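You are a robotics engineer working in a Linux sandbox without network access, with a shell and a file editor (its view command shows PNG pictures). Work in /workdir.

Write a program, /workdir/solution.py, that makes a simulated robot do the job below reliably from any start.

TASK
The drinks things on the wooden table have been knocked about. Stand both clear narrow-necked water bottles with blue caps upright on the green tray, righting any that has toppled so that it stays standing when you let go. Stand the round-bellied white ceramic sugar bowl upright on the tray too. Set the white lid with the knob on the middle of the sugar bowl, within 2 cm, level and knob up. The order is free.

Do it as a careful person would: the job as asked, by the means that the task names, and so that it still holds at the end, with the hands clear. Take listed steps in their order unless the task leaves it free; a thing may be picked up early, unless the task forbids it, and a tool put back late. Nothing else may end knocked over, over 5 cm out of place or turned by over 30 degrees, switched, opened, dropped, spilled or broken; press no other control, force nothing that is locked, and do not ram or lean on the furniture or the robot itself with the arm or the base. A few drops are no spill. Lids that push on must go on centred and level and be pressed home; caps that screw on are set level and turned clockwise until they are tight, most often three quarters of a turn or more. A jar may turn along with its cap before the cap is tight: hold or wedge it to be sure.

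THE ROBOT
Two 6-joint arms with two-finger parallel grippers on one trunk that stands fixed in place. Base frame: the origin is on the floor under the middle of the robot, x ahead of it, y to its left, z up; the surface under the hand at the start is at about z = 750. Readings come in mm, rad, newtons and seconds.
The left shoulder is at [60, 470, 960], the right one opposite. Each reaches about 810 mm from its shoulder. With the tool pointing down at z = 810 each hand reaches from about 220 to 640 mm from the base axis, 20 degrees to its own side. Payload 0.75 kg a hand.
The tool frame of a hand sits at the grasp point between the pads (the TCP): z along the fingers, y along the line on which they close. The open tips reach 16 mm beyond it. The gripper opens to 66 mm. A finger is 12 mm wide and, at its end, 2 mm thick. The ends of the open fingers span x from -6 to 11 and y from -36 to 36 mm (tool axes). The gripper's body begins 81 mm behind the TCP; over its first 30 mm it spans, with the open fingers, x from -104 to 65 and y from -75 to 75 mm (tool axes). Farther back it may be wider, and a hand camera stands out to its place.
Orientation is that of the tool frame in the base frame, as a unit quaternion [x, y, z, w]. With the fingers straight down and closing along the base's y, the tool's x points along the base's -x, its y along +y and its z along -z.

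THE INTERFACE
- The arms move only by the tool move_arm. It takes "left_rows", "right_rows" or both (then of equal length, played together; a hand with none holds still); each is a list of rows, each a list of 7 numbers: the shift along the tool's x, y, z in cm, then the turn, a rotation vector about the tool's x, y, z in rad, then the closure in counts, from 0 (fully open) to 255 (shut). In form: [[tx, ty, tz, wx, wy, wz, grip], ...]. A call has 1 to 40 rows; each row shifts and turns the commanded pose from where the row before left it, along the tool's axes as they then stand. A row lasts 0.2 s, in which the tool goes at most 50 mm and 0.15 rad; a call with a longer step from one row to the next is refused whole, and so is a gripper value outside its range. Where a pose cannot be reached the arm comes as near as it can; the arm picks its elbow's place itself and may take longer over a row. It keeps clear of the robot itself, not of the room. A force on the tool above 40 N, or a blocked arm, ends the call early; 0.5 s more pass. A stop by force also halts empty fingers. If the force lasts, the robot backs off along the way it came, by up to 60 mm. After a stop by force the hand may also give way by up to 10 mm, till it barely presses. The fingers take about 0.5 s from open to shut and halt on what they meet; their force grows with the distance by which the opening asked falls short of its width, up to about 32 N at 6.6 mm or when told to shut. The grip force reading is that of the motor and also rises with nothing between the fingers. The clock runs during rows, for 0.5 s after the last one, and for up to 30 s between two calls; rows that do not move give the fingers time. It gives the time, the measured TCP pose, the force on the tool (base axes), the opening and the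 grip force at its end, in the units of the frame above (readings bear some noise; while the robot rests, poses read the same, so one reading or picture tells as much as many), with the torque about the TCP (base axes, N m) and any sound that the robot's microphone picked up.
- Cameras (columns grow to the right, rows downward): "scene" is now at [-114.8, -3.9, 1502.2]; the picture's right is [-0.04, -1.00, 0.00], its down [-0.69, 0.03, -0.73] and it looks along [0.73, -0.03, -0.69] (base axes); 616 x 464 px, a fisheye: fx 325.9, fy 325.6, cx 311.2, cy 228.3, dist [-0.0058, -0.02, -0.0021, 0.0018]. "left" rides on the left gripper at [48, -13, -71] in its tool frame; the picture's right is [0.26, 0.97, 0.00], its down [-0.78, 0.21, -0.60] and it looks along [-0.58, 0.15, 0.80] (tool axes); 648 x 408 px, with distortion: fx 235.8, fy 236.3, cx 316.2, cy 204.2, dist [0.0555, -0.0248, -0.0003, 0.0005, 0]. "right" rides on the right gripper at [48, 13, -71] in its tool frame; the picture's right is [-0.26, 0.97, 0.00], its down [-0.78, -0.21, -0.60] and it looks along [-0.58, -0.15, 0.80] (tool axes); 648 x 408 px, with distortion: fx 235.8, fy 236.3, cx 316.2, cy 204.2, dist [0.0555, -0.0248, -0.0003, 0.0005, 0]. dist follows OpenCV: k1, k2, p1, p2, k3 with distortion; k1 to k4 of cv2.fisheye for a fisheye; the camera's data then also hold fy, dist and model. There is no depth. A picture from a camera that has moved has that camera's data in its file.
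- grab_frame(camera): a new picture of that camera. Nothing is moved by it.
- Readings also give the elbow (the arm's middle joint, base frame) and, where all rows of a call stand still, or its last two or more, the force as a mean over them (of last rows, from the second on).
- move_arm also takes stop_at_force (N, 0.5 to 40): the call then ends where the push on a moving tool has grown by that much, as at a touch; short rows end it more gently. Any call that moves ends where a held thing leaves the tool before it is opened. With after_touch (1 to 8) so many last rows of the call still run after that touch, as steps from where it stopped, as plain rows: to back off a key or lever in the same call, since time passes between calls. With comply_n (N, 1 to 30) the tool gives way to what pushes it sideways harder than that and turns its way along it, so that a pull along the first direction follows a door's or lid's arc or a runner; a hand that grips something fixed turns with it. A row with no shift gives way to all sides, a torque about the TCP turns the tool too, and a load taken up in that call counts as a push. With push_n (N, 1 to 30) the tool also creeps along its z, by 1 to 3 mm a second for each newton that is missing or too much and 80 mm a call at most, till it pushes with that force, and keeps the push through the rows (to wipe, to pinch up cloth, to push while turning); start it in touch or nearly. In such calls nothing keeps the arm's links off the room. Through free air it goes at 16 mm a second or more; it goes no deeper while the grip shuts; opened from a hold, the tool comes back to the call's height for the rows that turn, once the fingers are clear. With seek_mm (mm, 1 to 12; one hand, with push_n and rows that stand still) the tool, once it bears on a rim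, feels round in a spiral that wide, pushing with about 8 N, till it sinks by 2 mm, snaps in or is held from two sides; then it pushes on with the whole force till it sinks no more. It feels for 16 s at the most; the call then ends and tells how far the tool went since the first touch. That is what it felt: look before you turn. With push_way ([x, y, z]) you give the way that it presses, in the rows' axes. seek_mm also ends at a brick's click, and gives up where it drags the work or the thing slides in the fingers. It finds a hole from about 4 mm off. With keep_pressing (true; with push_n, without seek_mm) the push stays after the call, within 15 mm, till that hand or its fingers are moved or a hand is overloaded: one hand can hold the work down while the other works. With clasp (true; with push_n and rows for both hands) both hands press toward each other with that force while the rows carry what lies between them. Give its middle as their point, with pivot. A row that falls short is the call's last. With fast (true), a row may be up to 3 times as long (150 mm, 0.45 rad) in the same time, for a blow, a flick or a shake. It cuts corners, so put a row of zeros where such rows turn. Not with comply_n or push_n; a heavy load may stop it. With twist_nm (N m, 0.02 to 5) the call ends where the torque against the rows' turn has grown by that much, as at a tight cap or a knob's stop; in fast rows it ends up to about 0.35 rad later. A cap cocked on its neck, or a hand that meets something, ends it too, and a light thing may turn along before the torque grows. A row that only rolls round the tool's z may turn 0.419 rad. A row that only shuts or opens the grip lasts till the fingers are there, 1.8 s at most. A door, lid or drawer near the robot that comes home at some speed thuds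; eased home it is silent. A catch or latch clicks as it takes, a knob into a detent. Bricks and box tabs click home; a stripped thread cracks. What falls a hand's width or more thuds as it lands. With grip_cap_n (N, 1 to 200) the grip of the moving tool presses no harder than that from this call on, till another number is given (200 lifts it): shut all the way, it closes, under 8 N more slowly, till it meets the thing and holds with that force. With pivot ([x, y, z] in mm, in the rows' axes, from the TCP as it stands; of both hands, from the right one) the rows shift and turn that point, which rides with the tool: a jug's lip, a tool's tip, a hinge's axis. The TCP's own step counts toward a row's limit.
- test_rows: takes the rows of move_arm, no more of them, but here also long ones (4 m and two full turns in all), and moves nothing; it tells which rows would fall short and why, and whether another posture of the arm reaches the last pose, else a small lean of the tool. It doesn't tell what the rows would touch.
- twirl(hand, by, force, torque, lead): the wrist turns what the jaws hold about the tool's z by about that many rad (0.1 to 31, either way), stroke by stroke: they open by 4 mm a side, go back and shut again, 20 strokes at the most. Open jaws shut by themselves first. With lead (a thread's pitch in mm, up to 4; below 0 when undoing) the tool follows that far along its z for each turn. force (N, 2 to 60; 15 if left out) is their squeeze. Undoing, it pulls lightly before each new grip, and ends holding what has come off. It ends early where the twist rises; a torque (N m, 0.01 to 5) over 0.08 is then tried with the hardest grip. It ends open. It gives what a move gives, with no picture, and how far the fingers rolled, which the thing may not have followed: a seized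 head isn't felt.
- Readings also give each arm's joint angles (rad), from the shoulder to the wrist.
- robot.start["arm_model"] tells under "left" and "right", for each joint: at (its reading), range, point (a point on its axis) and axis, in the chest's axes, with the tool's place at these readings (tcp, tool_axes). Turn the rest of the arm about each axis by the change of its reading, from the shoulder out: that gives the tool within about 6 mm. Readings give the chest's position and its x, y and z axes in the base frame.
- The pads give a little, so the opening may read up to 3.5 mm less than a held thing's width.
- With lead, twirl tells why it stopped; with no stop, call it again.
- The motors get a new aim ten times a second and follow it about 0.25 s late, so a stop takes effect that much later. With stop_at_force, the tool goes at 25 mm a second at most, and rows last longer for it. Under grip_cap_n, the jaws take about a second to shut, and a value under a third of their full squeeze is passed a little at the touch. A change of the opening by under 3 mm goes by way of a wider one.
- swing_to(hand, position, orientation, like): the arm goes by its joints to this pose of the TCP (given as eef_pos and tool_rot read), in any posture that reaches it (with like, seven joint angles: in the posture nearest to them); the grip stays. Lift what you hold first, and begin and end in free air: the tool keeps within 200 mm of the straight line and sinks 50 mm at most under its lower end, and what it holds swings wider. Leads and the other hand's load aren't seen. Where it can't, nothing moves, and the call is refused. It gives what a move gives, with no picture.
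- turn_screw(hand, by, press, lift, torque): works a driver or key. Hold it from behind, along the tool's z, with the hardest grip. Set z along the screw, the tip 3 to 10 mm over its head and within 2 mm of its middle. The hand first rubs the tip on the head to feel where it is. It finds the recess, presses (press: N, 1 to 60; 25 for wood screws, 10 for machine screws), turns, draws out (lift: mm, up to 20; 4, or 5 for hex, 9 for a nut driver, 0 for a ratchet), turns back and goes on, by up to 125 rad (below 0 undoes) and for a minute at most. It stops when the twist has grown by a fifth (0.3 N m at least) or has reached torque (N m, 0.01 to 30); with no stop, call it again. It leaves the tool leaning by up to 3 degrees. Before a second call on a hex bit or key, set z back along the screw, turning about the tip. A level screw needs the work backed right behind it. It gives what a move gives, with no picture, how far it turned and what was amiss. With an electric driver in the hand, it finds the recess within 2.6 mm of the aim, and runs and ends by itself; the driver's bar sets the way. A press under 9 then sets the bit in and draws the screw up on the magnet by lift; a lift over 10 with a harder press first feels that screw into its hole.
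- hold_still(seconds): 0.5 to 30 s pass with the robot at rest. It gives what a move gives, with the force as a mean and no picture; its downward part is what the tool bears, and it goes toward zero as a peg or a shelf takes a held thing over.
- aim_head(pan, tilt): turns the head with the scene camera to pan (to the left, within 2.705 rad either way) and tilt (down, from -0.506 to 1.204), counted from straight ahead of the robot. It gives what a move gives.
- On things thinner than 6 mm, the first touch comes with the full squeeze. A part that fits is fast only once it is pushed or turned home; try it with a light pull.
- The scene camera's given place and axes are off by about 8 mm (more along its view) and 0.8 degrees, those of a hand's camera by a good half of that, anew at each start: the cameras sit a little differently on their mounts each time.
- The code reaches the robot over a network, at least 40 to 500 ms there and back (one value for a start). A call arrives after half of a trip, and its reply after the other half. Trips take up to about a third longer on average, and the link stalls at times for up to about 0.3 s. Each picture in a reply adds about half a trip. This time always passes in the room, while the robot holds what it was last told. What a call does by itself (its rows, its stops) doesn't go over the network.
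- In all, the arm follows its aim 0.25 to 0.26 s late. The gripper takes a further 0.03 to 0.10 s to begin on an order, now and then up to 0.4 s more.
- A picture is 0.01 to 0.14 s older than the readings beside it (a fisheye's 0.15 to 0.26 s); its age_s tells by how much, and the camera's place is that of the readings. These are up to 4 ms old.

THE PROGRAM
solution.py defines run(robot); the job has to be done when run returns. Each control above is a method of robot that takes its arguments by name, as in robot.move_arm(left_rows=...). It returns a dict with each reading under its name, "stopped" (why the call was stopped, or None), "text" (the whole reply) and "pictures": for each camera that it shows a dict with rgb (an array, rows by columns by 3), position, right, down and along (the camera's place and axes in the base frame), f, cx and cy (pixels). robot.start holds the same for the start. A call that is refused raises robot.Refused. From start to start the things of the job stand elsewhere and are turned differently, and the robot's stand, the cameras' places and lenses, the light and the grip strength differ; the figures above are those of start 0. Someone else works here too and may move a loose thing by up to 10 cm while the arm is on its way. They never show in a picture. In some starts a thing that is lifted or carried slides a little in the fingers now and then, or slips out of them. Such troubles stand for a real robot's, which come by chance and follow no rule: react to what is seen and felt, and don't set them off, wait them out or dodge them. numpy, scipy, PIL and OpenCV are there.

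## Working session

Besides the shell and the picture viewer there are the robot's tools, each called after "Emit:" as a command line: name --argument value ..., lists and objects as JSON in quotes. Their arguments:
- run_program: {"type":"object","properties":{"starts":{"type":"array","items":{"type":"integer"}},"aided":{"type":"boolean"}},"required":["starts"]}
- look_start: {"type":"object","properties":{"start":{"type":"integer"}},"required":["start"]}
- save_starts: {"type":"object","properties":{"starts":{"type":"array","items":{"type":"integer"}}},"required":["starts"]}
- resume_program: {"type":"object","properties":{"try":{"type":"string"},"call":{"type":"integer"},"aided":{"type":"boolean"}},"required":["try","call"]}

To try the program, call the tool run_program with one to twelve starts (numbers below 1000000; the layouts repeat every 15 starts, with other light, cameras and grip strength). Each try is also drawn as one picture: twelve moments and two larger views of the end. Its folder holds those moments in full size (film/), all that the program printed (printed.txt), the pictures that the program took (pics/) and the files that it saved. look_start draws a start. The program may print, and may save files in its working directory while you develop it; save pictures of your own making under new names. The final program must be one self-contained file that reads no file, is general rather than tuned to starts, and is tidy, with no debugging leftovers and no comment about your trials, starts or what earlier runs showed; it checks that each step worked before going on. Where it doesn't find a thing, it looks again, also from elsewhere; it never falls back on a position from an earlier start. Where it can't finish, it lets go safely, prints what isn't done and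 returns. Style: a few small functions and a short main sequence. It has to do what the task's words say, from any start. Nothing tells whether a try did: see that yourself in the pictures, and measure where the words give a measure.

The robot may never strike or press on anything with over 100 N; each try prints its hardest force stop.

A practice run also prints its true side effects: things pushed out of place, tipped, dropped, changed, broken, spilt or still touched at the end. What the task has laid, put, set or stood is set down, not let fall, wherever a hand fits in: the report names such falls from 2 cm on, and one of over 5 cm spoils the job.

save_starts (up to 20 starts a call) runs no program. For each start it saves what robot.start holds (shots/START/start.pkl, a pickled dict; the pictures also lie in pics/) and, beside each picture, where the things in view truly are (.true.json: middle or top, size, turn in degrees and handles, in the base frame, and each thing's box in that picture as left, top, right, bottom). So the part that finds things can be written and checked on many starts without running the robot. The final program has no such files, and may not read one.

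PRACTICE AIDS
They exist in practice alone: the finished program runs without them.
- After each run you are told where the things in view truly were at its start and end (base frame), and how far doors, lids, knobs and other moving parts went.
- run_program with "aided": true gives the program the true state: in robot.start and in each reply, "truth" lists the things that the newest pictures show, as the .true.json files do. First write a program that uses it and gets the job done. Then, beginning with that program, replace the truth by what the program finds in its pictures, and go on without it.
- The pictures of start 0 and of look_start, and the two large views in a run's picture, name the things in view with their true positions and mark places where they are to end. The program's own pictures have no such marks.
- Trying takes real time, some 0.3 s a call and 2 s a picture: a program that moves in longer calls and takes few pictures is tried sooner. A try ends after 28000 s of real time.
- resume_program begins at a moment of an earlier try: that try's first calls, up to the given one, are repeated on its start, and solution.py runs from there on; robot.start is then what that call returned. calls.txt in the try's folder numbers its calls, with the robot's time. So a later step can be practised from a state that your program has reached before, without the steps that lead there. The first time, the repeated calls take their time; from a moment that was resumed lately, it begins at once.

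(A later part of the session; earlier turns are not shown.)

```bash
cd /workdir; ls; ls runs | tail -20; wc -l src/*.py; head -c 9000 runs/023_start305/out.txt
```

```text
__pycache__
dev
pics
runs
shots
solution.py
src
start0
v
019_start5
020_start203
020_start204
020_start205
020_start206
020_start207
020_start208
020_start209
020_start216
021_start206
022_start300
022_start301
022_start302
022_start303
022_start304
022_start305
022_start307
022_start326
023_start304
023_start305
   78 src/a_head.py
   76 src/b_things.py
  142 src/c_vision.py
  100 src/d_find.py
  198 src/e_arm.py
   89 src/f_calibrate.py
   99 src/g_scene.py
  180 src/h_plan.py
  183 src/i_handle.py
   53 src/j_main.py
 1198 total
calib [[0.2, -0.2, 3.1, -2.5, -4.0, 2.0], [1.2, 0.8, -0.1, -2.4, 1.1, 3.1]] [96, 100, 95, 99, 98, 95, 96]
survey tray[601, 180, 750]0.89 bowl[271, 265, 750]0.81 lid[346, 50, 750]0.83 bottle[325, -344, 960]0.95 bottle[337, -201, 782]0.70
move bowl left pitch 0.35 side 1 to [520. 300. 754.]
  see bowl [-2.4  9.5 -0.7] 0.96 [-0.5  0.1 57. ] err [-1.4 -0.1  0.3]
  see bowl [-1.5  0.3  2. ] 0.90 [-0.6  0.5 57. ] err [-0.4 -0.4 -0.5]
  see bowl [-1.6  0.7  1.3] 0.84 [-0.8  1.4 57. ] err [0.1 1.4 0.4]
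  gripped 6.0 err [ 1.  -0.7 -0. ]
  path: lift 22.0 unreachable 0 n 26
    carry 5.4 [0.6 1.7 1.9] F [ -1.   2. -14.] D 250.0 sag 0
    carry 5.4 [-0.6 -1.6 -1.5] F [-10.   6.   1.] D 274.0 sag 7
    carry 5.4 [-2.2 -0.9 -1.2] F [-12.   7.   0.] D 299.0 sag 7
    carry 5.4 [0.  1.2 0. ] F [-13.   6.  -1.] D 320.0 sag 7
    carry 5.4 [ 0.  -2.7 -0.3] F [-13.   5.  -2.] D 345.0 sag 0
    carry 5.4 [1.2 0.3 0.7] F [-14.   6.  -0.] D 369.0 sag 7
    carry 5.4 [ 0.2 -0.4 -1.9] F [-17.   5.  -2.] D 397.0 sag 7
    carry 5.4 [-0.3  1.  -1.2] F [-17.   6.  -2.] D 424.0 sag 7
    carry 5.4 [-0.5 -1.1  0.8] F [-17.   4.  -2.] D 442.0 sag 7
    carry 5.4 [ 0.   0.4 -1.4] F [-18.   5.  -2.] D 460.0 sag 7
  tray [0.1 0.4 0. ] 0.85 0.8462621538099955
    down [-0.6 -0.4 -1.7  0.   2.1  3.5  6.1  9.  12.9] [ 1.8  4.8 12.9]
    released [-1.   1.3  0.5]
survey tray[601, 179, 750]0.88 bowl[535, 305, 750]1.10 lid[346, 50, 750]0.83 bottle[325, -344, 960]0.95 bottle[337, -201, 782]0.69
move lid left pitch 0.49 side 0 to [535. 305. 808.]
  see lid [-6.9 10.3 -2. ] 0.99 [-0.3  0.9 57. ] err [ 0.1 -0.6 -1.3]
  see lid [-0.9  1.8  0.8] 0.97 [ 0.1  0.7 57. ] err [ 0.7 -0.4  0.9]
  see lid [-0.4 -0.2  0.1] 0.86 [ 0.1  0.4 57. ] err [ 0.6  0.2 -0.9]
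  gripped 0.0 err [1.1 1.  1.5]
Trying again: the lid is not in the left hand
    released [ 1.  -0.5  0.5]
survey tray[601, 179, 750]0.89 bowl[535, 305, 750]1.10 lid[353, 49, 750]0.79 bottle[325, -344, 960]0.96 bottle[337, -201, 782]0.69
move lid left pitch 0.58 side 0 to [535. 305. 808.]
  see lid [-7.8 11.8 -2.6] 0.98 [ 0.   0.9 57. ] err [0.1 0.8 0.3]
  see lid [-1.   0.8  1. ] 0.91 [ 0.   0.7 57. ] err [-0.9 -0.1  0.1]
  see lid [-0.3  0.   0.5] 0.87 [ 0.2  0.5 57. ] err [-0.5  0.3  0.2]
  gripped 0.0 err [-0.3  0.5 -1. ]
Trying again: the lid is not in the left hand
    released [ 0.  -0.6 -2.2]
survey tray[602, 179, 750]0.88 bowl[535, 305, 750]1.10 lid[365, 45, 750]0.78 bottle[325, -344, 960]0.94 bottle[344, -201, 782]0.79
move lid left pitch 0.49 side 0 to [535. 305. 808.]
  see lid [-6.8  9.8 -2. ] 0.98 [-0.3  0.8 57. ] err [0.6 1.1 0.5]
  see lid [-1.2  1.6 -0.1] 0.97 [-0.1  0.7 57. ] err [-0.8  0.7 -0.6]
  see lid [-0.7  0.3  0.4] 0.88 [ 0.2  0.4 57. ] err [ 1.2 -0.4  0.4]
  gripped 0.1 err [-0.7 -1.1 -1.2]
Trying again: the lid is not in the left hand
    released [-0.7 -1.9 -1.6]
survey tray[601, 179, 750]0.89 bowl[535, 305, 750]1.11 lid[375, 42, 750]0.75 bottle[325, -344, 960]0.95 bottle[334, -201, 782]0.82
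move lid right pitch 0.4 side 0 to [330. 100. 750.]
  see lid [-3.5 -0.8 -5.6] 0.83 [-0.7 -0.1 57. ] err [ 0.2  0.9 -1. ]
  see lid [-0.6 -0.4 -0.5] 0.79 [-0.4  0.2 57. ] err [ 1.  -0.4  0. ]
  see lid [-0.6 -0.2  0.1] 0.56 [ 0.2  1.4 57. ] err [ 1.  -2.2 -3.3]
  gripped 18.6 err [0.1 2.  0.8]
  path: lift 0.0 unreachable 0 n 8
    carry 18.6 [ 1.  -0.9  0.6] F [ -9. -13.   2.] D 519.0 sag 0
    carry 18.6 [-0.4  0.3 -2.2] F [-11. -20.   1.] D 529.0 sag 0
    carry 18.6 [-1.5  0.5 -0.1] F [-11. -22.   2.] D 534.0 sag 0
    carry 18.6 [-0.4 -0.4 -1.6] F [-11. -23.   2.] D 550.0 sag 0
  tray [-0.2 -1.   0. ] 0.75 0.7472728621264978
    down [ 2.5  1.3 -0.7  0.5  2.1  4.   8.4 12.4] [ 1.   3.8 12.4]
    released [0.  0.7 0.4]
survey tray[601, 179, 750]0.87 bowl[535, 305, 750]1.11 lid[335, 103, 750]0.83 bottle[325, -344, 960]0.95 bottle[338, -201, 782]0.78
move lid left pitch 0.49 side 0 to [535. 305. 808.]
  see lid [-7.9 11.7 -1.8] 0.99 [-0.1  1.  57. ] err [ 0.3  0.  -0.2]
  see lid [-0.7  1.7  1.4] 0.96 [-0.2  0.9 57. ] err [ 0.2 -0.2 -0.5]
  see lid [-0.7  0.2  0.3] 0.87 [ 0.   0.3 57. ] err [-0.2  1.3 -0.1]
  gripped 0.1 err [-0.   1.   2.3]
Trying again: the lid is not in the left hand
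    released [-0.9  0.1  2.5]
survey tray[601, 179, 750]0.89 bowl[535, 305, 750]1.12 lid[340, 104, 750]0.86 bottle[325, -344, 960]0.96 bottle[338, -201, 782]0.73
move lid left pitch 0.4 side 0 to [535. 305. 808.]
  see lid [-6.8 10.  -1.5] 0.99 [-0.2  1.1 57. ] err [ 0.5  1.4 -0.3]
  see lid [-1.6  1.6  0.8] 0.98 [ 0.1  0.7 57. ] err [ 0.1 -0.4 -0.5]
  see lid [-0.2  0.7  1. ] 0.89 [-0.   0.3 57. ] err [-0.3 -0.2 -0.1]
  gripped 0.0 err [-0.9  0.8  1. ]
Trying again: the lid is not in the left hand
    released [-1.3  0.6  1. ]
survey tray[602, 180, 750]0.89 bowl[535, 305, 750]1.11 lid[345, 104, 750]0.84 bottle[325, -344, 960]0.95 bottle[338, -202, 782]0.77
move lid left pitch 0.49 side 0 to [535. 305. 808.]
  see lid [-7.6 11.1 -1.3] 0.99 [-0.2  1.1 57. ] err [ 0.5 -0.4 -0.7]
  see lid [-2.1  1.5  0.7] 0.97 [ 0.1  0.9 57. ] err [-0.9  1.  -0.4]
  see lid [-0.2  0.5  0.4] 0.86 [-0.1  0.4 57. ] err [-0.6 -0.3 -0.5]
  gripped 0.1 err [-0.9  0.7  0.2]
Trying again: the lid is not in the left hand
    released [-1.2  1.2  1.2]
survey tray[601, 179, 750]0.89 bowl[535, 305, 750]1.12 lid[349, 100, 750]0.86 bottle[325, -344, 960]0.95 bottle[338, -201, 782]0.71
move lid left pitch 0.4 side 0 to [535. 305. 808.]
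  see lid [-7.   9.5 -1.6] 0.99 [-0.3  1.1 57. ] err [ 0.1 -0.1  0.3]
  see lid [-1.1  2.3  1.3] 0.98 [-0.   0.6 57. ] err [ 0.7 -0.9 -0.7]
  see lid [-0.5  0.5  0.2] 0.89 [ 0.1  0.4 57. ] err [ 0.8 -0.4  0.6]
  gripped 0.0 err [0.3 0.5 1.4]
Trying again: the lid is not in the left hand
    released [ 0.6 -0.6  0.2]
survey tray[601, 179, 750]0.89 bowl[535, 305, 750]1.10 lid[354, 100, 750]0.86 bottle[325, -344, 960]0.95 bottle[337, -201, 782]0.77
move bottle right pitch 0.8 side 0 to [270. 170. 750.]
  see bottle [ 1.3 -3.1 -0.7] 0.97 [ 0.6  0.1 57. ] err [ 1.2 -0.1  0.6]
  see bottle [-0.8 -0.1  0.8] 0.97 [ 1.1  0.1 57. ] err [ 0.5  0.4 -1.2]
  see bottle [-0.1 -0.1 -0.6] 0.97 [ 1.  -0.1 57. ] err [ 0.5 -0.1 -0.5]
  gripped 30.2 err [-0.5  0.9  0.6]
  path: lift 10.0 unreachable 0 n 52
    carry 30.2 [ 0.7 -0.8  0.6] F [-9. -5. -4.] D 215.0 sag 0
    carry 30.2 [-2.3 -0.4 -1.8] F [13.  7. -4.] D 211.0 sag 0
    carry 30.2 [ 0.1 -1.9 -3.5] F [-2. -4.  1.] D 211.0 sag 0
    carry 30.2 [-0.6  0.1  0.4] F [-7. -8. -6.] D 219.0 sag 0
    carry 30.2 [-0.3 -1.  -0.7] F [ -7. -11.  -6.] D 232.0 sag 0
    carry 30.2 [-0.4 -0.  -0.8] F [ -6. -10. -10.] D 252.0 sag 0
    carry 30.2 [-1.   0.1  1.5] F [ -6. -10.  -9.] D 274.0 sag 0
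    carry 30.2 [-0.1 -0.2 -1.4] F [ -5. -12.  -6.] D 293.0 sag 0
    carry 30.2 [-0.4  0.8  1.3] F [ -6. -12.  -9.] D 315.0 sag 0
    carry 30.2 [ 0.7 -3.  -3.4] F [ -8. -13.  -6.] D 338.0 sag 0
    carry 30.2 [ 0.9  0.6 -0.2] F [ -7. -14.  -7.] D 362.0 sag 0
    carry 30.2 [-0.2  1.7 -0.4] F [ -6. -15.  -8.] D 387.0 sag 0
    carry 30.2 [-0.2 -1.3 -0.9] F [ -5. -17.  -8.] D 414.0 sag 0
    carry 30.2 [ 0.8  0.3 -2.6] F [ -6. -17.  -6.] D 442.0 sag 0
    carry 30.2 [1.8 0.7 1.8] F [ -6. -15.  -5.] D 465.0 sag 0
    carry 30.2 [-0.6  0.6 -0.1] F [ -8. -20.  -8.] D 492.0 sag 0
    carry 30.2 [-1.4  0.3 -3.6] F [ -7. -24.  -9.] D 519.0 sag 0
    carry 30.2 [-3.5  0.2  1. ] F [ -9. -27.  -8.] D 552.0 sag 0
  tray [ 0.1 -1.2  0. ] 0.69 0.6891126897560058
    down [ 2.8  3.9  2.3  1.4  2.7  5.4  8.6 13. ] [ 0.1  3.5 13. ]
    released [-1.4 -0.  -0.7]
survey tray[601, 179, 750]0.87 bowl[535, 305, 750]1.10 lid[354, 100, 750]0.84 bottle[280, 173, 960]0.97 bottle[337, -201, 782]0.76
move bottle left pitch 0.8 side 0 to [670. 320. 754.]
  see bottle [-3.8  8.5 -8.5] 0.96 [ 0.5 -0.4 57. ] err [-0.  -0.3 -1.2]
  see bottle [-1.1  3.2  0.6] 0.97 [ 1.1 -0.8 57. ] err [1.1 0.1 0. ]
  see bottle [-2.   1.3  0.1] 0.97 [ 0.4 -0.  57. ] err [-0.2  1.4  0.5]
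  gripped 29.4 err [ 0.1 -1.5 -2.5]
  path: lift 22.0 unreachable 0 n 47
    carry 29.4 [-0.7  0.2  0.7] F [  0.  -3. -15.] D 262.0 sag 0
    carry 29.4 [-0.7 -1.5 -4.4] F [-9. 11. -9.] D 278.0 sag 0
    carry 29.4 [-0.5  0.2 -0.2] F [-10.  10.  -6.] D 287.0 sag 0
    carry 29.4 [0.8 1.  0.3] F [-10.  10. -10.] D 294.0 sag 0
    carry 29.4 [-0.4 -0.6  1.1] F [-12.   8. -10.] D 317.0 sag 0
    carry 29.4 [-0.5  0.1  0.9] F [-13.   9. -10.] D 346.0 sag 0
    carry 28.9 [-1.5  0.6  0.8] F [-14.   9.  -8.] D 368.0 sag 0
    carry 28.9 [ 0.8  0.4 -2.5] F [-13.   9.  -8.] D 390.0 sag 0
    carry 28.9 [-0.6 -1.7  0.2] F [-15.  10.  -8.] D 412.0 sag 0
    carry 28.9 [-0.7 -0.9 -0.8] F [-16.  10. -10.] D 435.0 sag 0
    carry 28.9 [-0.2 -0.  -2.7] F [-16.  10.  -7.] D 452.0 sag 0
    carry 28.9 [1.2 0.7 1.6] F [-20.  10.  -8.] D 474.0 sag 0
    carry 28.9 [ 1.2  0.6 -1.5] F [-22.   9. -11.] D 489.0 sag 0
    carry 28.9 [-2.2 -0.9 -0.9] F [-23.   9. -10.] D 503.0 sag 0
    carry 28.9 [ 1.2 -1.  -1.9] F [-24.   7. -10.] D 509.0 sag 0
    carry 28.9 [ 3.3  0.5 -0.1] F [-18.   4.  -
```

```bash
cd /workdir; cat src/a_head.py src/b_things.py src/c_vision.py
```

```text
"""Stand both water bottles and the sugar bowl on the tray, and put the lid on the bowl.

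Things are found by fitting their known outlines to the pictures. The same outlines calibrate the
cameras and the joints at the start. Each round surveys the table and moves one thing.
Lengths are in mm, angles in rad, places in the base frame.
"""
from contextlib import suppress
from dataclasses import dataclass, replace

import cv2
import numpy as np
from scipy import ndimage
from scipy.spatial.transform import Rotation

TABLE = 750.0
UP = np.array([0.0, 0.0, 1.0])
SHOULDERS = {"left": np.array([60.0, 470.0, 960.0]), "right": np.array([60.0, -470.0, 960.0])}


class Trouble(Exception):
    """A step did not work; the table has to be surveyed again."""


# ---------------------------------------------------------------- geometry

def turn(vector):
    vector = np.asarray(vector, float)
    return Rotation.from_rotvec(vector.reshape(-1, 3)).as_matrix().reshape(*vector.shape, 3)


def unit(v):
    return v / (np.linalg.norm(v, axis=-1, keepdims=True) + 1e-9)


def distances(places, point):
    """Distances as seen from above."""
    return np.linalg.norm((places - point)[..., :2], axis=-1)


def frame(axes=np.eye(3), origin=(0, 0, 0)):
    matrix = np.tile(np.eye(4), (*axes.shape[:-2], 1, 1))
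    matrix[..., :3, :3], matrix[..., :3, 3] = axes, origin
    return matrix


def nudge(six):
    """The frame of a shift and a rotation vector."""
    return frame(turn(six[3:]), six[:3])


def apply(matrix, points):
    return points @ np.swapaxes(matrix[..., :3, :3], -1, -2) + matrix[..., None, :3, 3]


def grid(*ranges):
    return np.stack(np.meshgrid(*ranges, indexing="ij"), -1).astype(float)


def hull_mask(shape, indices):
    """An array that is true within the convex hull of these (row, column) pairs."""
    hull = cv2.convexHull(indices.reshape(-1, 2)[:, ::-1].round().astype(np.int32))
    return cv2.fillConvexPoly(np.zeros(shape, np.uint8), hull, 1) > 0


def solve(misfit, spread, guess, noise, rounds=3):
    """Robust least squares, with a prior of the given spread about zero."""
    x = np.array(guess, float)
    for _ in range(rounds):
        error = misfit(x)
        slopes = np.array([misfit(x + step) - error for step in np.diag(spread / 100)]).T * 100
        move = np.zeros(len(x))
        for _ in range(4):
            weighted = slopes.T / (noise ** 2 + (error + slopes @ move) ** 2) / 4
            move = -np.linalg.solve(weighted @ slopes + np.eye(len(x)), weighted @ error + x / spread)
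        x += move * spread
    return x


# ---------------------------------------------------------------- the things

# Profiles are (radius, height) about a thing's origin: its foot, or the middle of a bottle's cap.
PROFILES = {
    "bowl": [(28.4, 0), (38.6, 16), (43, 26), (44.5, 33), (44, 40), (42, 46), (39.2, 62), (38.5, 65)],
    "lid": [(39.2, 8), (36.5, 11.3)],
    "bottle": [(15.6, -12), (14.9, 5), (13.8, 6.5)],
}
BODIES = {
    "bowl": [(28, 0), (39, 16), (44.5, 33), (39, 65)],
    "lid": [(32, 0), (39, 8), (10, 36)],
    "bottle": [(32, -209.5), (32, -175), (32, -140), (32, -105), (32, -75), (24, -45), (16, -20), (16, 6.5)],
}
COLOURS = {"bowl": "white", "lid": "white", "bottle": "blue", "tray": "green"}
TRAY_HALF, TRAY_FLOOR, TRAY_RIM = np.array([215.0, 160.0]), 4.0, 22.0
BOWL_HEIGHT, LID_SEAT, KNOB = 65.0, 58.0, 31.5
CAP_HEIGHT, BOTTLE_RADIUS, LABEL = 209.5, 32.0, (97.0, 149.0)


def ring(radius, height, count=72):
    a = np.arange(count) * 2 * np.pi / count
    return np.c_[radius * np.cos(a), radius * np.sin(a), np.full(count, height)]


def tray_edge(inset, height):
    corners = ring(53 - inset, height)
    corners[:, :2] += np.where(corners[:, :2] > 0, 1, -1) * (TRAY_HALF - 53)
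    return corners


SHAPES = {kind: np.vstack([ring(*circle) for circle in profile]) for kind, profile in PROFILES.items()}
SHAPES["tray"] = np.vstack([tray_edge(0, TRAY_RIM - 3), tray_edge(17, 2)])


@dataclass(eq=False)
class Thing:
    kind: str
    pose: np.ndarray
    score: float = 0.0

    @property
    def at(self):
        return self.pose[:3, 3]

    @property
    def axis(self):
        return self.pose[:3, 2]

    @property
    def upright(self):
        return self.axis[2] > 0.7

    @property
    def foot(self):
        return self.at + self.axis * BODIES[self.kind][0][1]

    @property
    def body(self):
        """Rings of points on its surface, from the foot up."""
        return apply(self.pose, np.array([ring(*circle, 16) for circle in BODIES[self.kind]]))

    def within(self, outer):
        """The thing, given in this frame, in the frame outside it."""
        return replace(self, pose=outer @ self.pose)


def shifted(thing, six):
    """The thing after a shift and a turn about its origin, both along the base axes."""
    return replace(thing, pose=frame(turn(six[3:]) @ thing.pose[:3, :3], thing.at + six[:3]))


def lying(heading):
    """The axes of a bottle that lies with its cap toward this heading."""
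    return turn(UP * heading) @ turn([0, np.pi / 2, 0])


# ---------------------------------------------------------------- seeing

class View:
    """A picture with its camera's pose and lens, and the part of it that no finger hides."""

    def __init__(self, picture):
        axes = np.array([picture["right"], picture["down"], picture["along"]]).T
        self.picture, self.pose = picture, frame(Rotation.from_matrix(axes).as_matrix(), picture["position"])
        r, g, b = picture["rgb"].astype(np.float32).transpose(2, 0, 1)
        self.layers = {
            "white": np.minimum(r, b),
            "blue": b - 1.4 * r,
            "green": 150 * (g - np.maximum(r, 0.8 * b)) / (g + r + 10),
            "dark": -60 * np.log(np.maximum(r, b) + 30),
            "label": b,
            "wood": (r - b) / (r + b + 20),
            "clear": np.pad(np.ones_like(r)[3:-3, 3:-3], 3),
        }

    def project(self, points, pose=None):
        pose = self.pose if pose is None else pose
        q, k, lens = (points - pose[:3, 3]) @ pose[:3, :3], self.picture["dist"], self.picture
        r = np.hypot(q[..., 0], q[..., 1]) + 1e-9
        if lens["model"] == "fisheye":
            t = np.arctan2(r, q[..., 2])
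            bent = t * np.polyval([*k[::-1], 1], t * t)
        else:
            t = r / np.maximum(q[..., 2], r / 2.2)
            bent = t * np.polyval([k[4], k[1], k[0], 1], t * t)
        return q[..., :2] * (bent / r)[..., None] * [lens["f"], lens["fy"]] + [lens["cx"], lens["cy"]]

    def read(self, layer, pixels):
        mode = "constant" if layer == "clear" else "nearest"
        return ndimage.map_coordinates(self.layers[layer], [pixels[..., 1], pixels[..., 0]], order=1, mode=mode)

    def covered(self, points):
        """The pixels that a convex body covers."""
        return hull_mask(self.layers["clear"].shape, self.project(points)[..., ::-1])

    def hide(self, points):
        self.layers["clear"][ndimage.binary_dilation(self.covered(points), iterations=3)] = 0


@dataclass
class Trace:
    """Points on a model's outline, and the edges in a picture that belong to them."""
    view: View
    points: np.ndarray
    pixels: np.ndarray
    normals: np.ndarray
    visible: float

    def misfit(self, pose, camera=None):
        return ((self.view.project(apply(pose, self.points), camera) - self.pixels) * self.normals).sum(1)


def outline(view, shape, pose, count=64):
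    """Points of a convex shape's outline, running clockwise in the picture, and their tangents."""
    q = apply(np.linalg.inv(view.pose) @ pose, shape)
    flat = q[:, :2] / np.maximum(q[:, 2:], 20)
    hull = cv2.convexHull(flat.astype(np.float32) * 1000, returnPoints=False)[:, 0]
    hull = np.r_[hull, hull[0]]
    way = np.r_[0, np.cumsum(np.linalg.norm(np.diff(flat[hull], axis=0), axis=1) + 1e-9)]
    place = np.interp((np.arange(count) + 0.5) / count * way[-1], way, np.arange(len(hull)))
    start = shape[hull[place.astype(int)]]
    sides = shape[hull[place.astype(int) + 1]] - start
    return start + place[:, None] % 1 * sides, unit(sides)


def trace(view, layer, pose, points, tangents, reach):
    """Look across an outline, this many pixels either way, for the steepest fall of a layer."""
    pixels = view.project(apply(pose, points))
    along = unit(view.project(apply(pose, points + 0.1 * tangents)) - pixels)
    normals = np.c_[along[:, 1], -along[:, 0]]
    steps = np.arange(-reach - 1, reach + 1.1, 0.25)
    values = view.read(layer, pixels[:, None] + steps[:, None] * normals[:, None])
    fall = -4 * ndimage.gaussian_filter1d(values, 3, order=1)[:, 3:-3]
    steepest = fall.argmax(1)
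    edges = pixels + steps[3 + steepest, None] * normals
    clear = (view.read("clear", pixels) > 0.99) & (view.read("clear", edges) > 0.99)
    good = clear & (fall.max(1) > 3.5) & (steepest > 0) & (steepest < fall.shape[1] - 1)
    return Trace(view, points[good], edges[good], normals[good], clear.sum())


def trace_thing(view, thing, reach=2.5):
    return trace(view, COLOURS[thing.kind], thing.pose, *outline(view, SHAPES[thing.kind], thing.pose), reach)


def fit(view, thing, spread, doubt=6.0):
    """Move a thing by up to about `doubt` till its outline lies on the picture's edges.

    `spread` tells how freely it may shift and turn along the base axes. Its score becomes the
    share of its visible outline that has an edge."""
    pixel = np.linalg.norm(thing.at - view.pose[:3, 3]) / view.picture["f"]
    six, spread = np.zeros(6), np.maximum(spread, 1e-4)
    for reach in np.geomspace(max(doubt / pixel, 2.5), 2, 4):
        found = trace_thing(view, shifted(thing, six), reach)
        six = solve(lambda x: found.misfit(shifted(thing, x).pose), spread, six, reach / 5, rounds=2)
    thing = shifted(thing, six)
    close = np.exp(-(found.misfit(thing.pose) / np.hypot(0.7, 1.1 / pixel)) ** 2)
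    return replace(thing, score=close.sum() / max(found.visible, np.clip(32 * pixel, 10, 32)))


def outline_contrast(view, kind, places):
    """How much the outline of a round thing would stand out at each of these places."""
    ray = unit(places - view.pose[:3, 3])[..., None, :]
    across = unit(np.cross(ray, UP))
    a = np.arange(16)[:, None] * np.pi / 8
    outward = np.cos(a) * across + np.sin(a) * np.cross(ray, across)
    profile = np.array(PROFILES[kind])
    extent = np.stack([np.hypot(outward[..., 0], outward[..., 1]), outward[..., 2]], -1) @ profile.T
    circle = profile[extent.argmax(-1)]
    edge = places[..., None, :] + circle[..., :1] * unit(outward * [1, 1, 0]) + circle[..., 1:] * UP
    inner, outer = view.project(edge - 5 * outward), view.project(edge + 5 * outward)
    clear = view.read("clear", inner) * view.read("clear", outer)
    contrast = view.read(COLOURS[kind], inner) - view.read(COLOURS[kind], outer)
    return (np.tanh(contrast / 60) * clear).sum(-1) / np.maximum(clear.sum(-1), 11)


def likely_places(view, kind, places, count):
    """Of a 5 mm grid of places, those where a round thing stands out most."""
    score = np.array([outline_contrast(view, kind, row) for row in places])
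    peaks = (score == ndimage.maximum_filter(score, 5)) & (score > 0.25)
    return places[peaks][np.argsort(-score[peaks])[:count]]


def label_contrast(view, cap, axes):
    """How much a label stands out, for a bottle with its cap here and each of these axes."""
    ray = unit(cap - axes * np.mean(LABEL) - view.pose[:3, 3])
    across = unit(np.cross(axes, ray))
    facing = np.cross(axes, across)

    def brightness(downs, sides):
        down, side = grid(downs, sides).reshape(-1, 2).T[:, :, None, None]
        bulge = np.sqrt(np.maximum(BOTTLE_RADIUS ** 2 - side ** 2, 0))
        return view.read("label", view.project(cap - down * axes + side * across + bulge * facing)).mean(0)

    band, width = np.linspace(LABEL[0] + 5, LABEL[1] - 5, 5), np.linspace(-26, 26, 7)
    around = brightness([LABEL[0] - 12, LABEL[1] + 12], width) + brightness(band, [-40, 40])
    return brightness(band, width) - around / 2
```

```bash
cd /workdir; cat src/d_find.py src/e_arm.py src/f_calibrate.py
```

```text
# ---------------------------------------------------------------- finding

ON_TABLE = np.array([10, 10, 0, 0, 0, 0.0])
TABLE_X, TABLE_Y = np.arange(100, 1000, 5.0), np.arange(-650, 650, 5.0)


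def table_grid(height):
    return grid(TABLE_X, TABLE_Y, [TABLE + height])[:, :, 0]


def bare_wood(view):
    """The cells of the table's grid where this view shows wood."""
    pixels = view.project(table_grid(0))
    return ndimage.binary_opening(view.read("wood", pixels) * view.read("clear", pixels) > 0.06)


def best(things, least=0.0):
    return max((thing for thing in things if thing.score > least), key=lambda thing: thing.score, default=None)


def find_near(view, thing, radius):
    """The thing as this view shows it within about `radius` of where it is expected, or None."""
    steps, lift, tilt = np.arange(-radius, radius + 1, 5), radius / 4, 0.15 if thing.kind == "lid" else 0.02
    places = likely_places(view, thing.kind, thing.at + grid(steps, steps, [-lift, 0, lift]), 3)
    guesses = [thing] + [replace(thing, pose=frame(thing.pose[:3, :3], place)) for place in places]
    return best([fit(view, guess, [10, 10, lift, tilt, tilt, 0.05]) for guess in guesses], 0.55)


def find_tray(view):
    green = view.read("green", view.project(table_grid(TRAY_RIM / 2))) > 15
    green = ndimage.binary_opening(green, iterations=3)
    patches, count = ndimage.label(ndimage.binary_dilation(green, iterations=8))
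    if not count:
        return None
    largest = np.argwhere(green & (patches == np.bincount(patches[green]).argmax()))
    (i, j), sides, degrees = cv2.minAreaRect(largest.astype(np.float32))
    yaw = np.radians(degrees + 90 * (sides[0] < sides[1]))
    guess = Thing("tray", frame(turn(UP * yaw), [TABLE_X[0] + 5 * i, TABLE_Y[0] + 5 * j, TABLE]))
    return best([fit(view, guess, [20, 20, 0, 0, 0, 0.1], 20)], 0.3)


def hollowness(view, at, height):
    """How much darker a white thing is inside a circle at this height than on that circle."""
    inside, edge = (view.read("white", view.project(at + ring(radius, height))) for radius in (24, 35))
    return 1 - np.percentile(inside, 30) / np.percentile(edge, 70)


def rate_china(view, kind, place):
    """The bowl or the lid near this place, with a score; unlike heaped things they have wood or tray round them."""
    thing = fit(view, Thing(kind, frame(origin=place)), ON_TABLE)
    edge = apply(thing.pose, outline(view, SHAPES[kind], thing.pose)[0])
    around = view.project(edge + 12 * unit(edge - edge.mean(0)))
    green, wood, clear = (view.read(layer, around) for layer in ("green", "wood", "clear"))
    glare = 0.4 if view.picture["model"] == "fisheye" else 0  # the head may see the wood shine white
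    ground = np.select([green > 15, (wood > 0.06) | (clear < 0.5)], [1.3, 1], glare)
    return replace(thing, score=thing.score * ground.mean())


def find_china(view):
    """The bowl and the lid; a lid that covers the bowl is found on it."""
    bowls, lids = ([rate_china(view, kind, place) for place in likely_places(view, kind, table_grid(0), 6)]
                   for kind in ("bowl", "lid"))
    bowl = best(bowls, 0.55)
    if bowl and hollowness(view, bowl.at, BOWL_HEIGHT) < 0.27:
        return bowl, Thing("lid", frame(origin=bowl.at + UP * LID_SEAT), np.inf)
    return bowl, best([lid for lid in lids if hollowness(view, lid.at, 12) < 0.25], 0.55)


def rate_bottle(view, place, turns):
    """The bottle with its cap near this place and the best of these turns, with a score."""
    bottle = Thing("bottle", frame(turns[0], place))
    for _ in range(2):
        contrast = label_contrast(view, bottle.at, turns[:, :, 2])
        bottle = fit(view, Thing("bottle", frame(turns[contrast.argmax()], bottle.at)), ON_TABLE)
    blue = np.median(view.read("blue", view.project(apply(bottle.pose, ring(8, -3)))))
    beside = np.percentile(view.read("white", view.project(bottle.at + ring(25, 0))), 85)
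    rating = contrast.max() / 25 if bottle.upright else min(contrast.max() / 80, (80 / beside) ** 2)
    return replace(bottle, score=bottle.score * np.clip(blue / 40, 0, 1) * np.clip(rating, 0, 1))


def find_bottles(view):
    """Up to two bottles: a blue cap, with a label below it or beside it."""
    headings = np.array([lying(heading) for heading in np.radians(range(0, 360, 2))])
    found = [rate_bottle(view, place, turns)
             for height, turns in ((CAP_HEIGHT, np.eye(3)[None]), (BOTTLE_RADIUS, headings))
             for place in likely_places(view, "bottle", table_grid(height), 8)]
    bottles = []
    while len(bottles) < 2 and (bottle := best(found, 0.3)):
        bottles.append(bottle)
        found = [other for other in found if not explains(view, bottle, other.at)]
    return bottles


def explains(view, bottle, point):
    """Whether a point appears on this bottle's cap or label."""
    parts = unit(bottle.at - np.c_[[0, *LABEL, np.mean(LABEL)]] * bottle.axis - view.pose[:3, 3])
    angles = np.linalg.norm(np.cross(parts, unit(point - view.pose[:3, 3])), axis=1)
    return (angles * np.linalg.norm(bottle.at - view.pose[:3, 3]) < [18, 32, 32, 32]).any()


# ---------------------------------------------------------------- the arms

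# A pose is (heading, reach, height, pitch, roll) about the shoulder; at pitch 0 the fingers point down.
JOINT_AXES = np.eye(3)[[2, 1, 1, 2, 1, 2]]
LINKS = np.array([[0, 0, 0], [60, 0, 300], [0, 0, 300], [0, 0, 0], [0, 0, 0], [0, 0, 200]])
JOINT_LIMITS = np.array([[-2.5, -1.7, 0.1, -1, -1.7, -2.95], [2.5, 1.15, 2.95, 1, 2.1, 2.95]])
LEADS = np.radians([[-0.15, -0.8, -0.3, 0, -0.15, -0.2], [0.15, 0.4, 0.3, 0, 0.15, 0.2]])
NEAR_ENOUGH = np.radians([0.12, 0.12, 0.17, 1, 0.35, 0.6])
PLAY = np.radians([0.3, 0.2, 0.2, 0.9, 0.4, 0.6])
OPEN, TRAVEL_HEIGHT = 66.2, 1100.0
STRETCH = 556.0  # in a straighter arm the joints' friction reads as a force that stops it
PARKED = np.array([0, 240, 1130, 0.2, 0])
FINGER = np.array([[10, 0, 15.6], [-0.5, 0, 15.6], [10, 2.5, 15.6], [-0.5, 2.5, 15.6], [17.9, 0, -20], [-7.7, 0, -20],
                   [17.9, 12, -20], [-7.7, 12, -20], [27, 0, -55], [-15, 0, -55], [27, 30, -55], [-15, 30, -55]])
FINGER_EDGES = np.array([[[17.87, 44.65, -20], [10.02, 31.6, 15.64]], [[10.02, 33, 15.64], [-0.53, 33, 15.64]],
                         [[-0.53, 33, 15.64], [-7.74, 33, -20]]])


def chain(hand, angles):
    """The tool's frame at these joint angles."""
    tool = frame(origin=SHOULDERS[hand])
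    for angle, axis, link in zip(np.moveaxis(angles, -1, 0), JOINT_AXES, LINKS):
        tool = tool @ frame(turn(angle[..., None] * axis)) @ frame(origin=link)
    return tool


def backed(pose, distance):
    """The pose drawn back along the fingers."""
    pose = np.array(pose, float)
    pose[..., 1] -= distance * np.sin(pose[..., 3])
    pose[..., 2] += distance * np.cos(pose[..., 3])
    return pose


def lifted(pose, height):
    return pose + np.multiply.outer(height, [0, 0, 1, 0, 0])


def apart(poses, pose):
    """About how far the hand goes from one pose to the others."""
    return np.linalg.norm((poses - pose) * [pose[1], 1, 1, 300, 300], axis=-1)


def stretch(pose):
    """The wrist's distance from the shoulder, and its angle from straight above it."""
    wrist = backed(pose, 200)
    return np.hypot(wrist[..., 1], wrist[..., 2] - 960), np.arctan2(wrist[..., 1], wrist[..., 2] - 960)


def joints(pose):
    """The joint angles of a pose, with the forearm not rolled."""
    distance, lean = stretch(pose)
    distance, upper, bend = np.clip(distance, 50, 602), np.hypot(60, 300), np.arctan2(60, 300)
    shoulder = lean - np.arccos((distance ** 2 + 60 ** 2) / (2 * upper * distance)) - bend
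    forearm = lean + np.arccos((distance ** 2 - 60 ** 2) / (600 * distance))
    heading, _, _, pitch, roll = np.moveaxis(pose, -1, 0)
    return np.stack([heading, shoulder, forearm - shoulder, 0 * lean, np.pi - pitch - forearm, roll], -1)


def reachable(pose):
    angles, distance = joints(pose), stretch(pose)[0]
    return (distance > 140) & (distance < STRETCH) & ((angles > JOINT_LIMITS[0]) & (angles < JOINT_LIMITS[1])).all(-1)


def pose_for(hand, point, places, pitch, roll):
    """The poses that bring a point, given in the tool's frame, to these places."""
    out, aside, up = turn([0, np.pi - pitch, 0]) @ turn(UP * roll) @ point
    x, y, _ = np.moveaxis(places - SHOULDERS[hand], -1, 0)
    ahead = np.sqrt(np.maximum(x * x + y * y - aside ** 2, 1))
    heading = np.arctan2(y, x) - np.arctan2(aside, ahead)
    return np.stack(np.broadcast_arrays(heading, ahead - out, places[..., 2] - up, pitch, roll), -1)


def raised(pose):
    """The pose at travel height, with the fingers pitched up as far as the reach asks."""
    options = np.linspace(pose, [*pose[:3], max(pose[3], 1.6), pose[4]], 30)
    options[:, 2] = max(pose[2], TRAVEL_HEIGHT)
    return options[np.maximum(stretch(options)[0], STRETCH - 10).argmin()]


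class Arm:
    """One arm, moved in true poses.

    A joint trails its command by a lead that depends on the way it turns and is learnt on the go."""

    def __init__(self, robot, hand):
        self.robot, self.hand, self.grip = robot, hand, 0
        self.trail, self.sag = [], 0.0  # the way that the load has come, and how far it has sunk in the fingers
        self.offsets, self.mount = np.zeros(6), None
        self.leads, self.rising = LEADS.copy(), np.zeros(6, int)
        self.note(robot.start)
        self.restart()

    def note(self, reply):
        mirror = -1 if self.hand == "left" else 1
        self.angles = np.delete(reply[f"{self.hand}_joint angles"], 2) * [mirror, 1, 1, mirror, 1, mirror]
        self.opening, self.push = reply[f"{self.hand}_opening"], reply[f"{self.hand}_wrist_force"][2]
        self.force = np.round(reply[f"{self.hand}_wrist_force"])  #DBG

    def restart(self):
        """Go on from where the arm stands."""
        self.pose, self.aim = self.reached, self.angles

    @property
    def holding(self):
        return self.grip == 255 and self.opening > 1

    @property
    def tool(self):
        return chain(self.hand, self.angles + self.offsets)

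    @property
    def reached(self):
        x, y, z = self.tool[:3, 3] - SHOULDERS[self.hand]
        axes = turn(UP * -np.arctan2(y, x)) @ self.tool[:3, :3]
        pitch, roll = np.arctan2(axes[0, 2], -axes[2, 2]), np.arctan2(axes[1, 0], axes[1, 1])
        return np.array([np.arctan2(y, x), np.hypot(x, y), z + 960, pitch, roll])

    @property
    def error(self):
        """How far the tool is aside from, beyond and above the pose that is asked for."""
        return (self.reached - self.pose)[:3] * [self.pose[1], 1, 1]

    def play(self, rows):
        for first in range(0, len(rows), 40):
            try:
                reply = self.robot.move_arm(**{f"{self.hand}_rows": rows[first:first + 40]})
            except self.robot.Refused as refusal:
                self.restart()
                raise Trouble(f"the {self.hand} arm refused a move: {refusal}")
            self.note(reply)
            if reply["stopped"] or any("out of reach" in key for key in reply):
                self.restart()
                raise Trouble(f"the {self.hand} arm stopped short: {reply['stopped'] or 'out of reach'}")

    def steer(self, path):
        """Pass through these poses, with a row or more to each."""
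        rows, before = [], joints(self.reached)
        for goal in joints(path):
            moves = abs(goal - before) > NEAR_ENOUGH
            self.rising, before = np.where(moves, goal > before, self.rising), np.where(moves, goal, before)
            aim = goal - self.offsets + self.leads[self.rising, range(6)]
            count = int(abs(aim - self.aim) @ [20, 20, 14, 8, 8, 8]) + 1
            tools, self.aim = chain(self.hand, np.linspace(self.aim, aim, count + 1)), aim
            for step in np.linalg.inv(tools[:-1]) @ tools[1:]:
                rows.append([*step[:3, 3] / 10, *Rotation.from_matrix(step[:3, :3]).as_rotvec(), self.grip])
        self.pose = path[-1]
        self.play(rows + [[0] * 6 + [self.grip]])

    def follow(self, path, retries=2):
        """Steer through free air, where a stop comes from the joints' friction, and learn the leads."""
        was_holding = self.holding
        try:
            self.steer(path)
        except Trouble as trouble:
            print("STOP", self.hand, self.pose, stretch(self.pose)[0].round(), str(trouble)[25:70])  #DBG
            if not retries or self.holding != was_holding:
                raise
            return self.follow(path[apart(path, self.pose).argmin():], retries - 1)
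        self.trail += list(path)
        short = joints(self.pose) - joints(self.reached)
        self.leads[self.rising, range(6)] += (abs(short) > NEAR_ENOUGH) * np.clip(short, -0.02, 0.02)

    def move(self, pose, speed=40.0):
        """Go to a pose at about this many mm a row."""
        self.follow(np.linspace(self.pose, pose, int(apart(pose, self.pose) / speed) + 2)[1:])

    def settle(self, within=1.5):
        for _ in range(8):
            if np.linalg.norm(self.error) > within:
                self.move(self.pose)

    def travel(self, pose):
        """Go to a pose over the top of everything."""
        for stop in (raised(self.pose), raised(pose), pose):
            if not np.allclose(stop, self.pose):
                self.move(stop)

    def set_fingers(self, opening, rows=1):
        grips = np.linspace(self.grip, 255 * (1 - opening / OPEN), rows + 1)[1:].round().astype(int).tolist()
        self.grip = grips[-1]
        self.play([[0] * 6 + [grip] for grip in grips])

    def snap(self):
        return View(self.robot.grab_frame(camera=self.hand)["pictures"][self.hand])

    def place_view(self, view, angles):
        """Give a view its true pose, and hide the fingers in it."""
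        view.pose = self.mount
        for side in (-1, 1):
            view.hide((FINGER + [0, self.opening / 2, 0]) * [1, side, 1])
        view.pose = chain(self.hand, angles + self.offsets) @ self.mount
        return view

    def look(self):
        return self.place_view(self.snap(), self.angles)


# ---------------------------------------------------------------- calibration

VIEWPOINTS = {
    "left": [(-0.69, 298, 1050, 0, 0), (-1.0, 405, 1040, 0.1, 0), (-0.66, 342, 1090, 1.15, 2.9)],
    "right": [(0.85, 305, 1090, 0, 0), (1.09, 474, 1050, 0.1, 0), (0.76, 304, 1090, 1.15, -2.9)],
}


def find_mount(views, given):
    """The hand camera's true frame on the tool, from the edges of the open fingers."""
    edges = np.vstack([FINGER_EDGES[:, ::-1], FINGER_EDGES * [1, -1, 1]])
    share = np.linspace(0.1, 0.9, 8)[:, None, None]
    points = (edges[:, 0] + share * (edges[:, 1] - edges[:, 0])).reshape(-1, 3)
    tangents = np.tile(unit(edges[:, 1] - edges[:, 0]), (len(share), 1))
    view, six = View(views[0].picture), np.zeros(6)
    view.layers["dark"] = np.mean([other.layers["dark"] for other in views], 0)
    for reach in (35, 25, 20, 12, 8, 5, 3):
        view.pose = given @ nudge(six)
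        found = trace(view, "dark", np.eye(4), points, tangents, reach)
        six = solve(lambda x: found.misfit(np.eye(4), given @ nudge(x)), np.repeat([3, 0.005], 3), six, reach / 8)
    return given @ nudge(six)


def adjust(overview, things, shots):
    """The scene camera's error and each arm's joint offsets that make all pictures agree.

    Each shot is an arm, its joint angles and its view; its joints have some play of their own."""
    spreads = [np.repeat([10, 0.014], 3), *[np.radians([1.5, 1.5, 1.5, 3, 3, 3])] * 2, *[PLAY] * len(shots),
               *[[20, 20, 0.001, 1e-4, 1e-4, 0.04]] * len(things)]

    def unpack(x):
        camera, left, right, *rest = x.reshape(-1, 6)
        offsets = {"left": left, "right": right}
        cameras = [chain(arm.hand, angles + offsets[arm.hand] + play) @ arm.mount
                   for (arm, angles, _), play in zip(shots, rest)]
        return [given @ nudge(camera)] + cameras, [shifted(thing, six) for thing, six in zip(things, rest[len(shots):])]

    def misfit(x):
        cameras, placed = unpack(x)
        return np.concatenate([found.misfit(thing.pose, camera)
                               for camera, row in zip(cameras, traces) for thing, found in zip(placed, row)])

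    views, given, x = [overview] + [view for _, _, view in shots], overview.pose, np.zeros(6 * len(spreads))
    for reach in (40, 30, 20, 12, 8, 5, 3, 2.5):
        cameras, placed = unpack(x)
        for view, camera in zip(views, cameras):
            view.pose = camera
        traces = [[trace_thing(view, thing, min(reach, 4) if view is overview else reach) for thing in placed]
                  for view in views]
        x = solve(misfit, np.ravel(spreads), x, reach / 6, rounds=1)
    print("calib", np.degrees(x.reshape(-1, 6)[1:3]).round(1).tolist(), [int(100 * np.mean(np.concatenate([abs(f.misfit(t.pose)) < 1 for t, f in zip(placed, row)]))) for row in traces])  #DBG
    return x.reshape(-1, 6)[:3]


class Head:
    """The scene camera, with the error of its mount taken out."""

    def __init__(self, robot):
        self.robot, self.error = robot, np.zeros(6)
        self.wood = None  # where the hands saw bare wood; the head may see glare there

    def look(self):
        self.robot.aim_head(pan=0.0, tilt=0.95)
        view = View(self.robot.grab_frame(camera="scene")["pictures"]["scene"])
        view.pose = view.pose @ nudge(self.error)
        return view


def calibrate(head, arms):
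    """Look at the things with the head and with both hands, and make the three cameras agree."""
    for arm in arms:
        arm.travel(PARKED)
    overview, shots = head.look(), []
    things = [thing for thing in (find_tray(overview), *find_china(overview), *find_bottles(overview)) if thing]
    if not things:
        raise Trouble("none of the things is in sight")
    for arm in arms:
        views = []
        for pose in VIEWPOINTS[arm.hand]:
            arm.travel(np.array(pose))
            views.append((arm.angles, arm.snap()))
        given = np.linalg.inv(chain(arm.hand, arm.angles)) @ views[-1][1].pose
        arm.mount = find_mount([view for _, view in views], given)
        shots += [(arm, angles, arm.place_view(view, angles)) for angles, view in views]
        arm.travel(PARKED)
    head.error, arms[0].offsets, arms[1].offsets = adjust(overview, things, shots)
    head.wood = np.any([bare_wood(view) for _, _, view in shots], 0)
```

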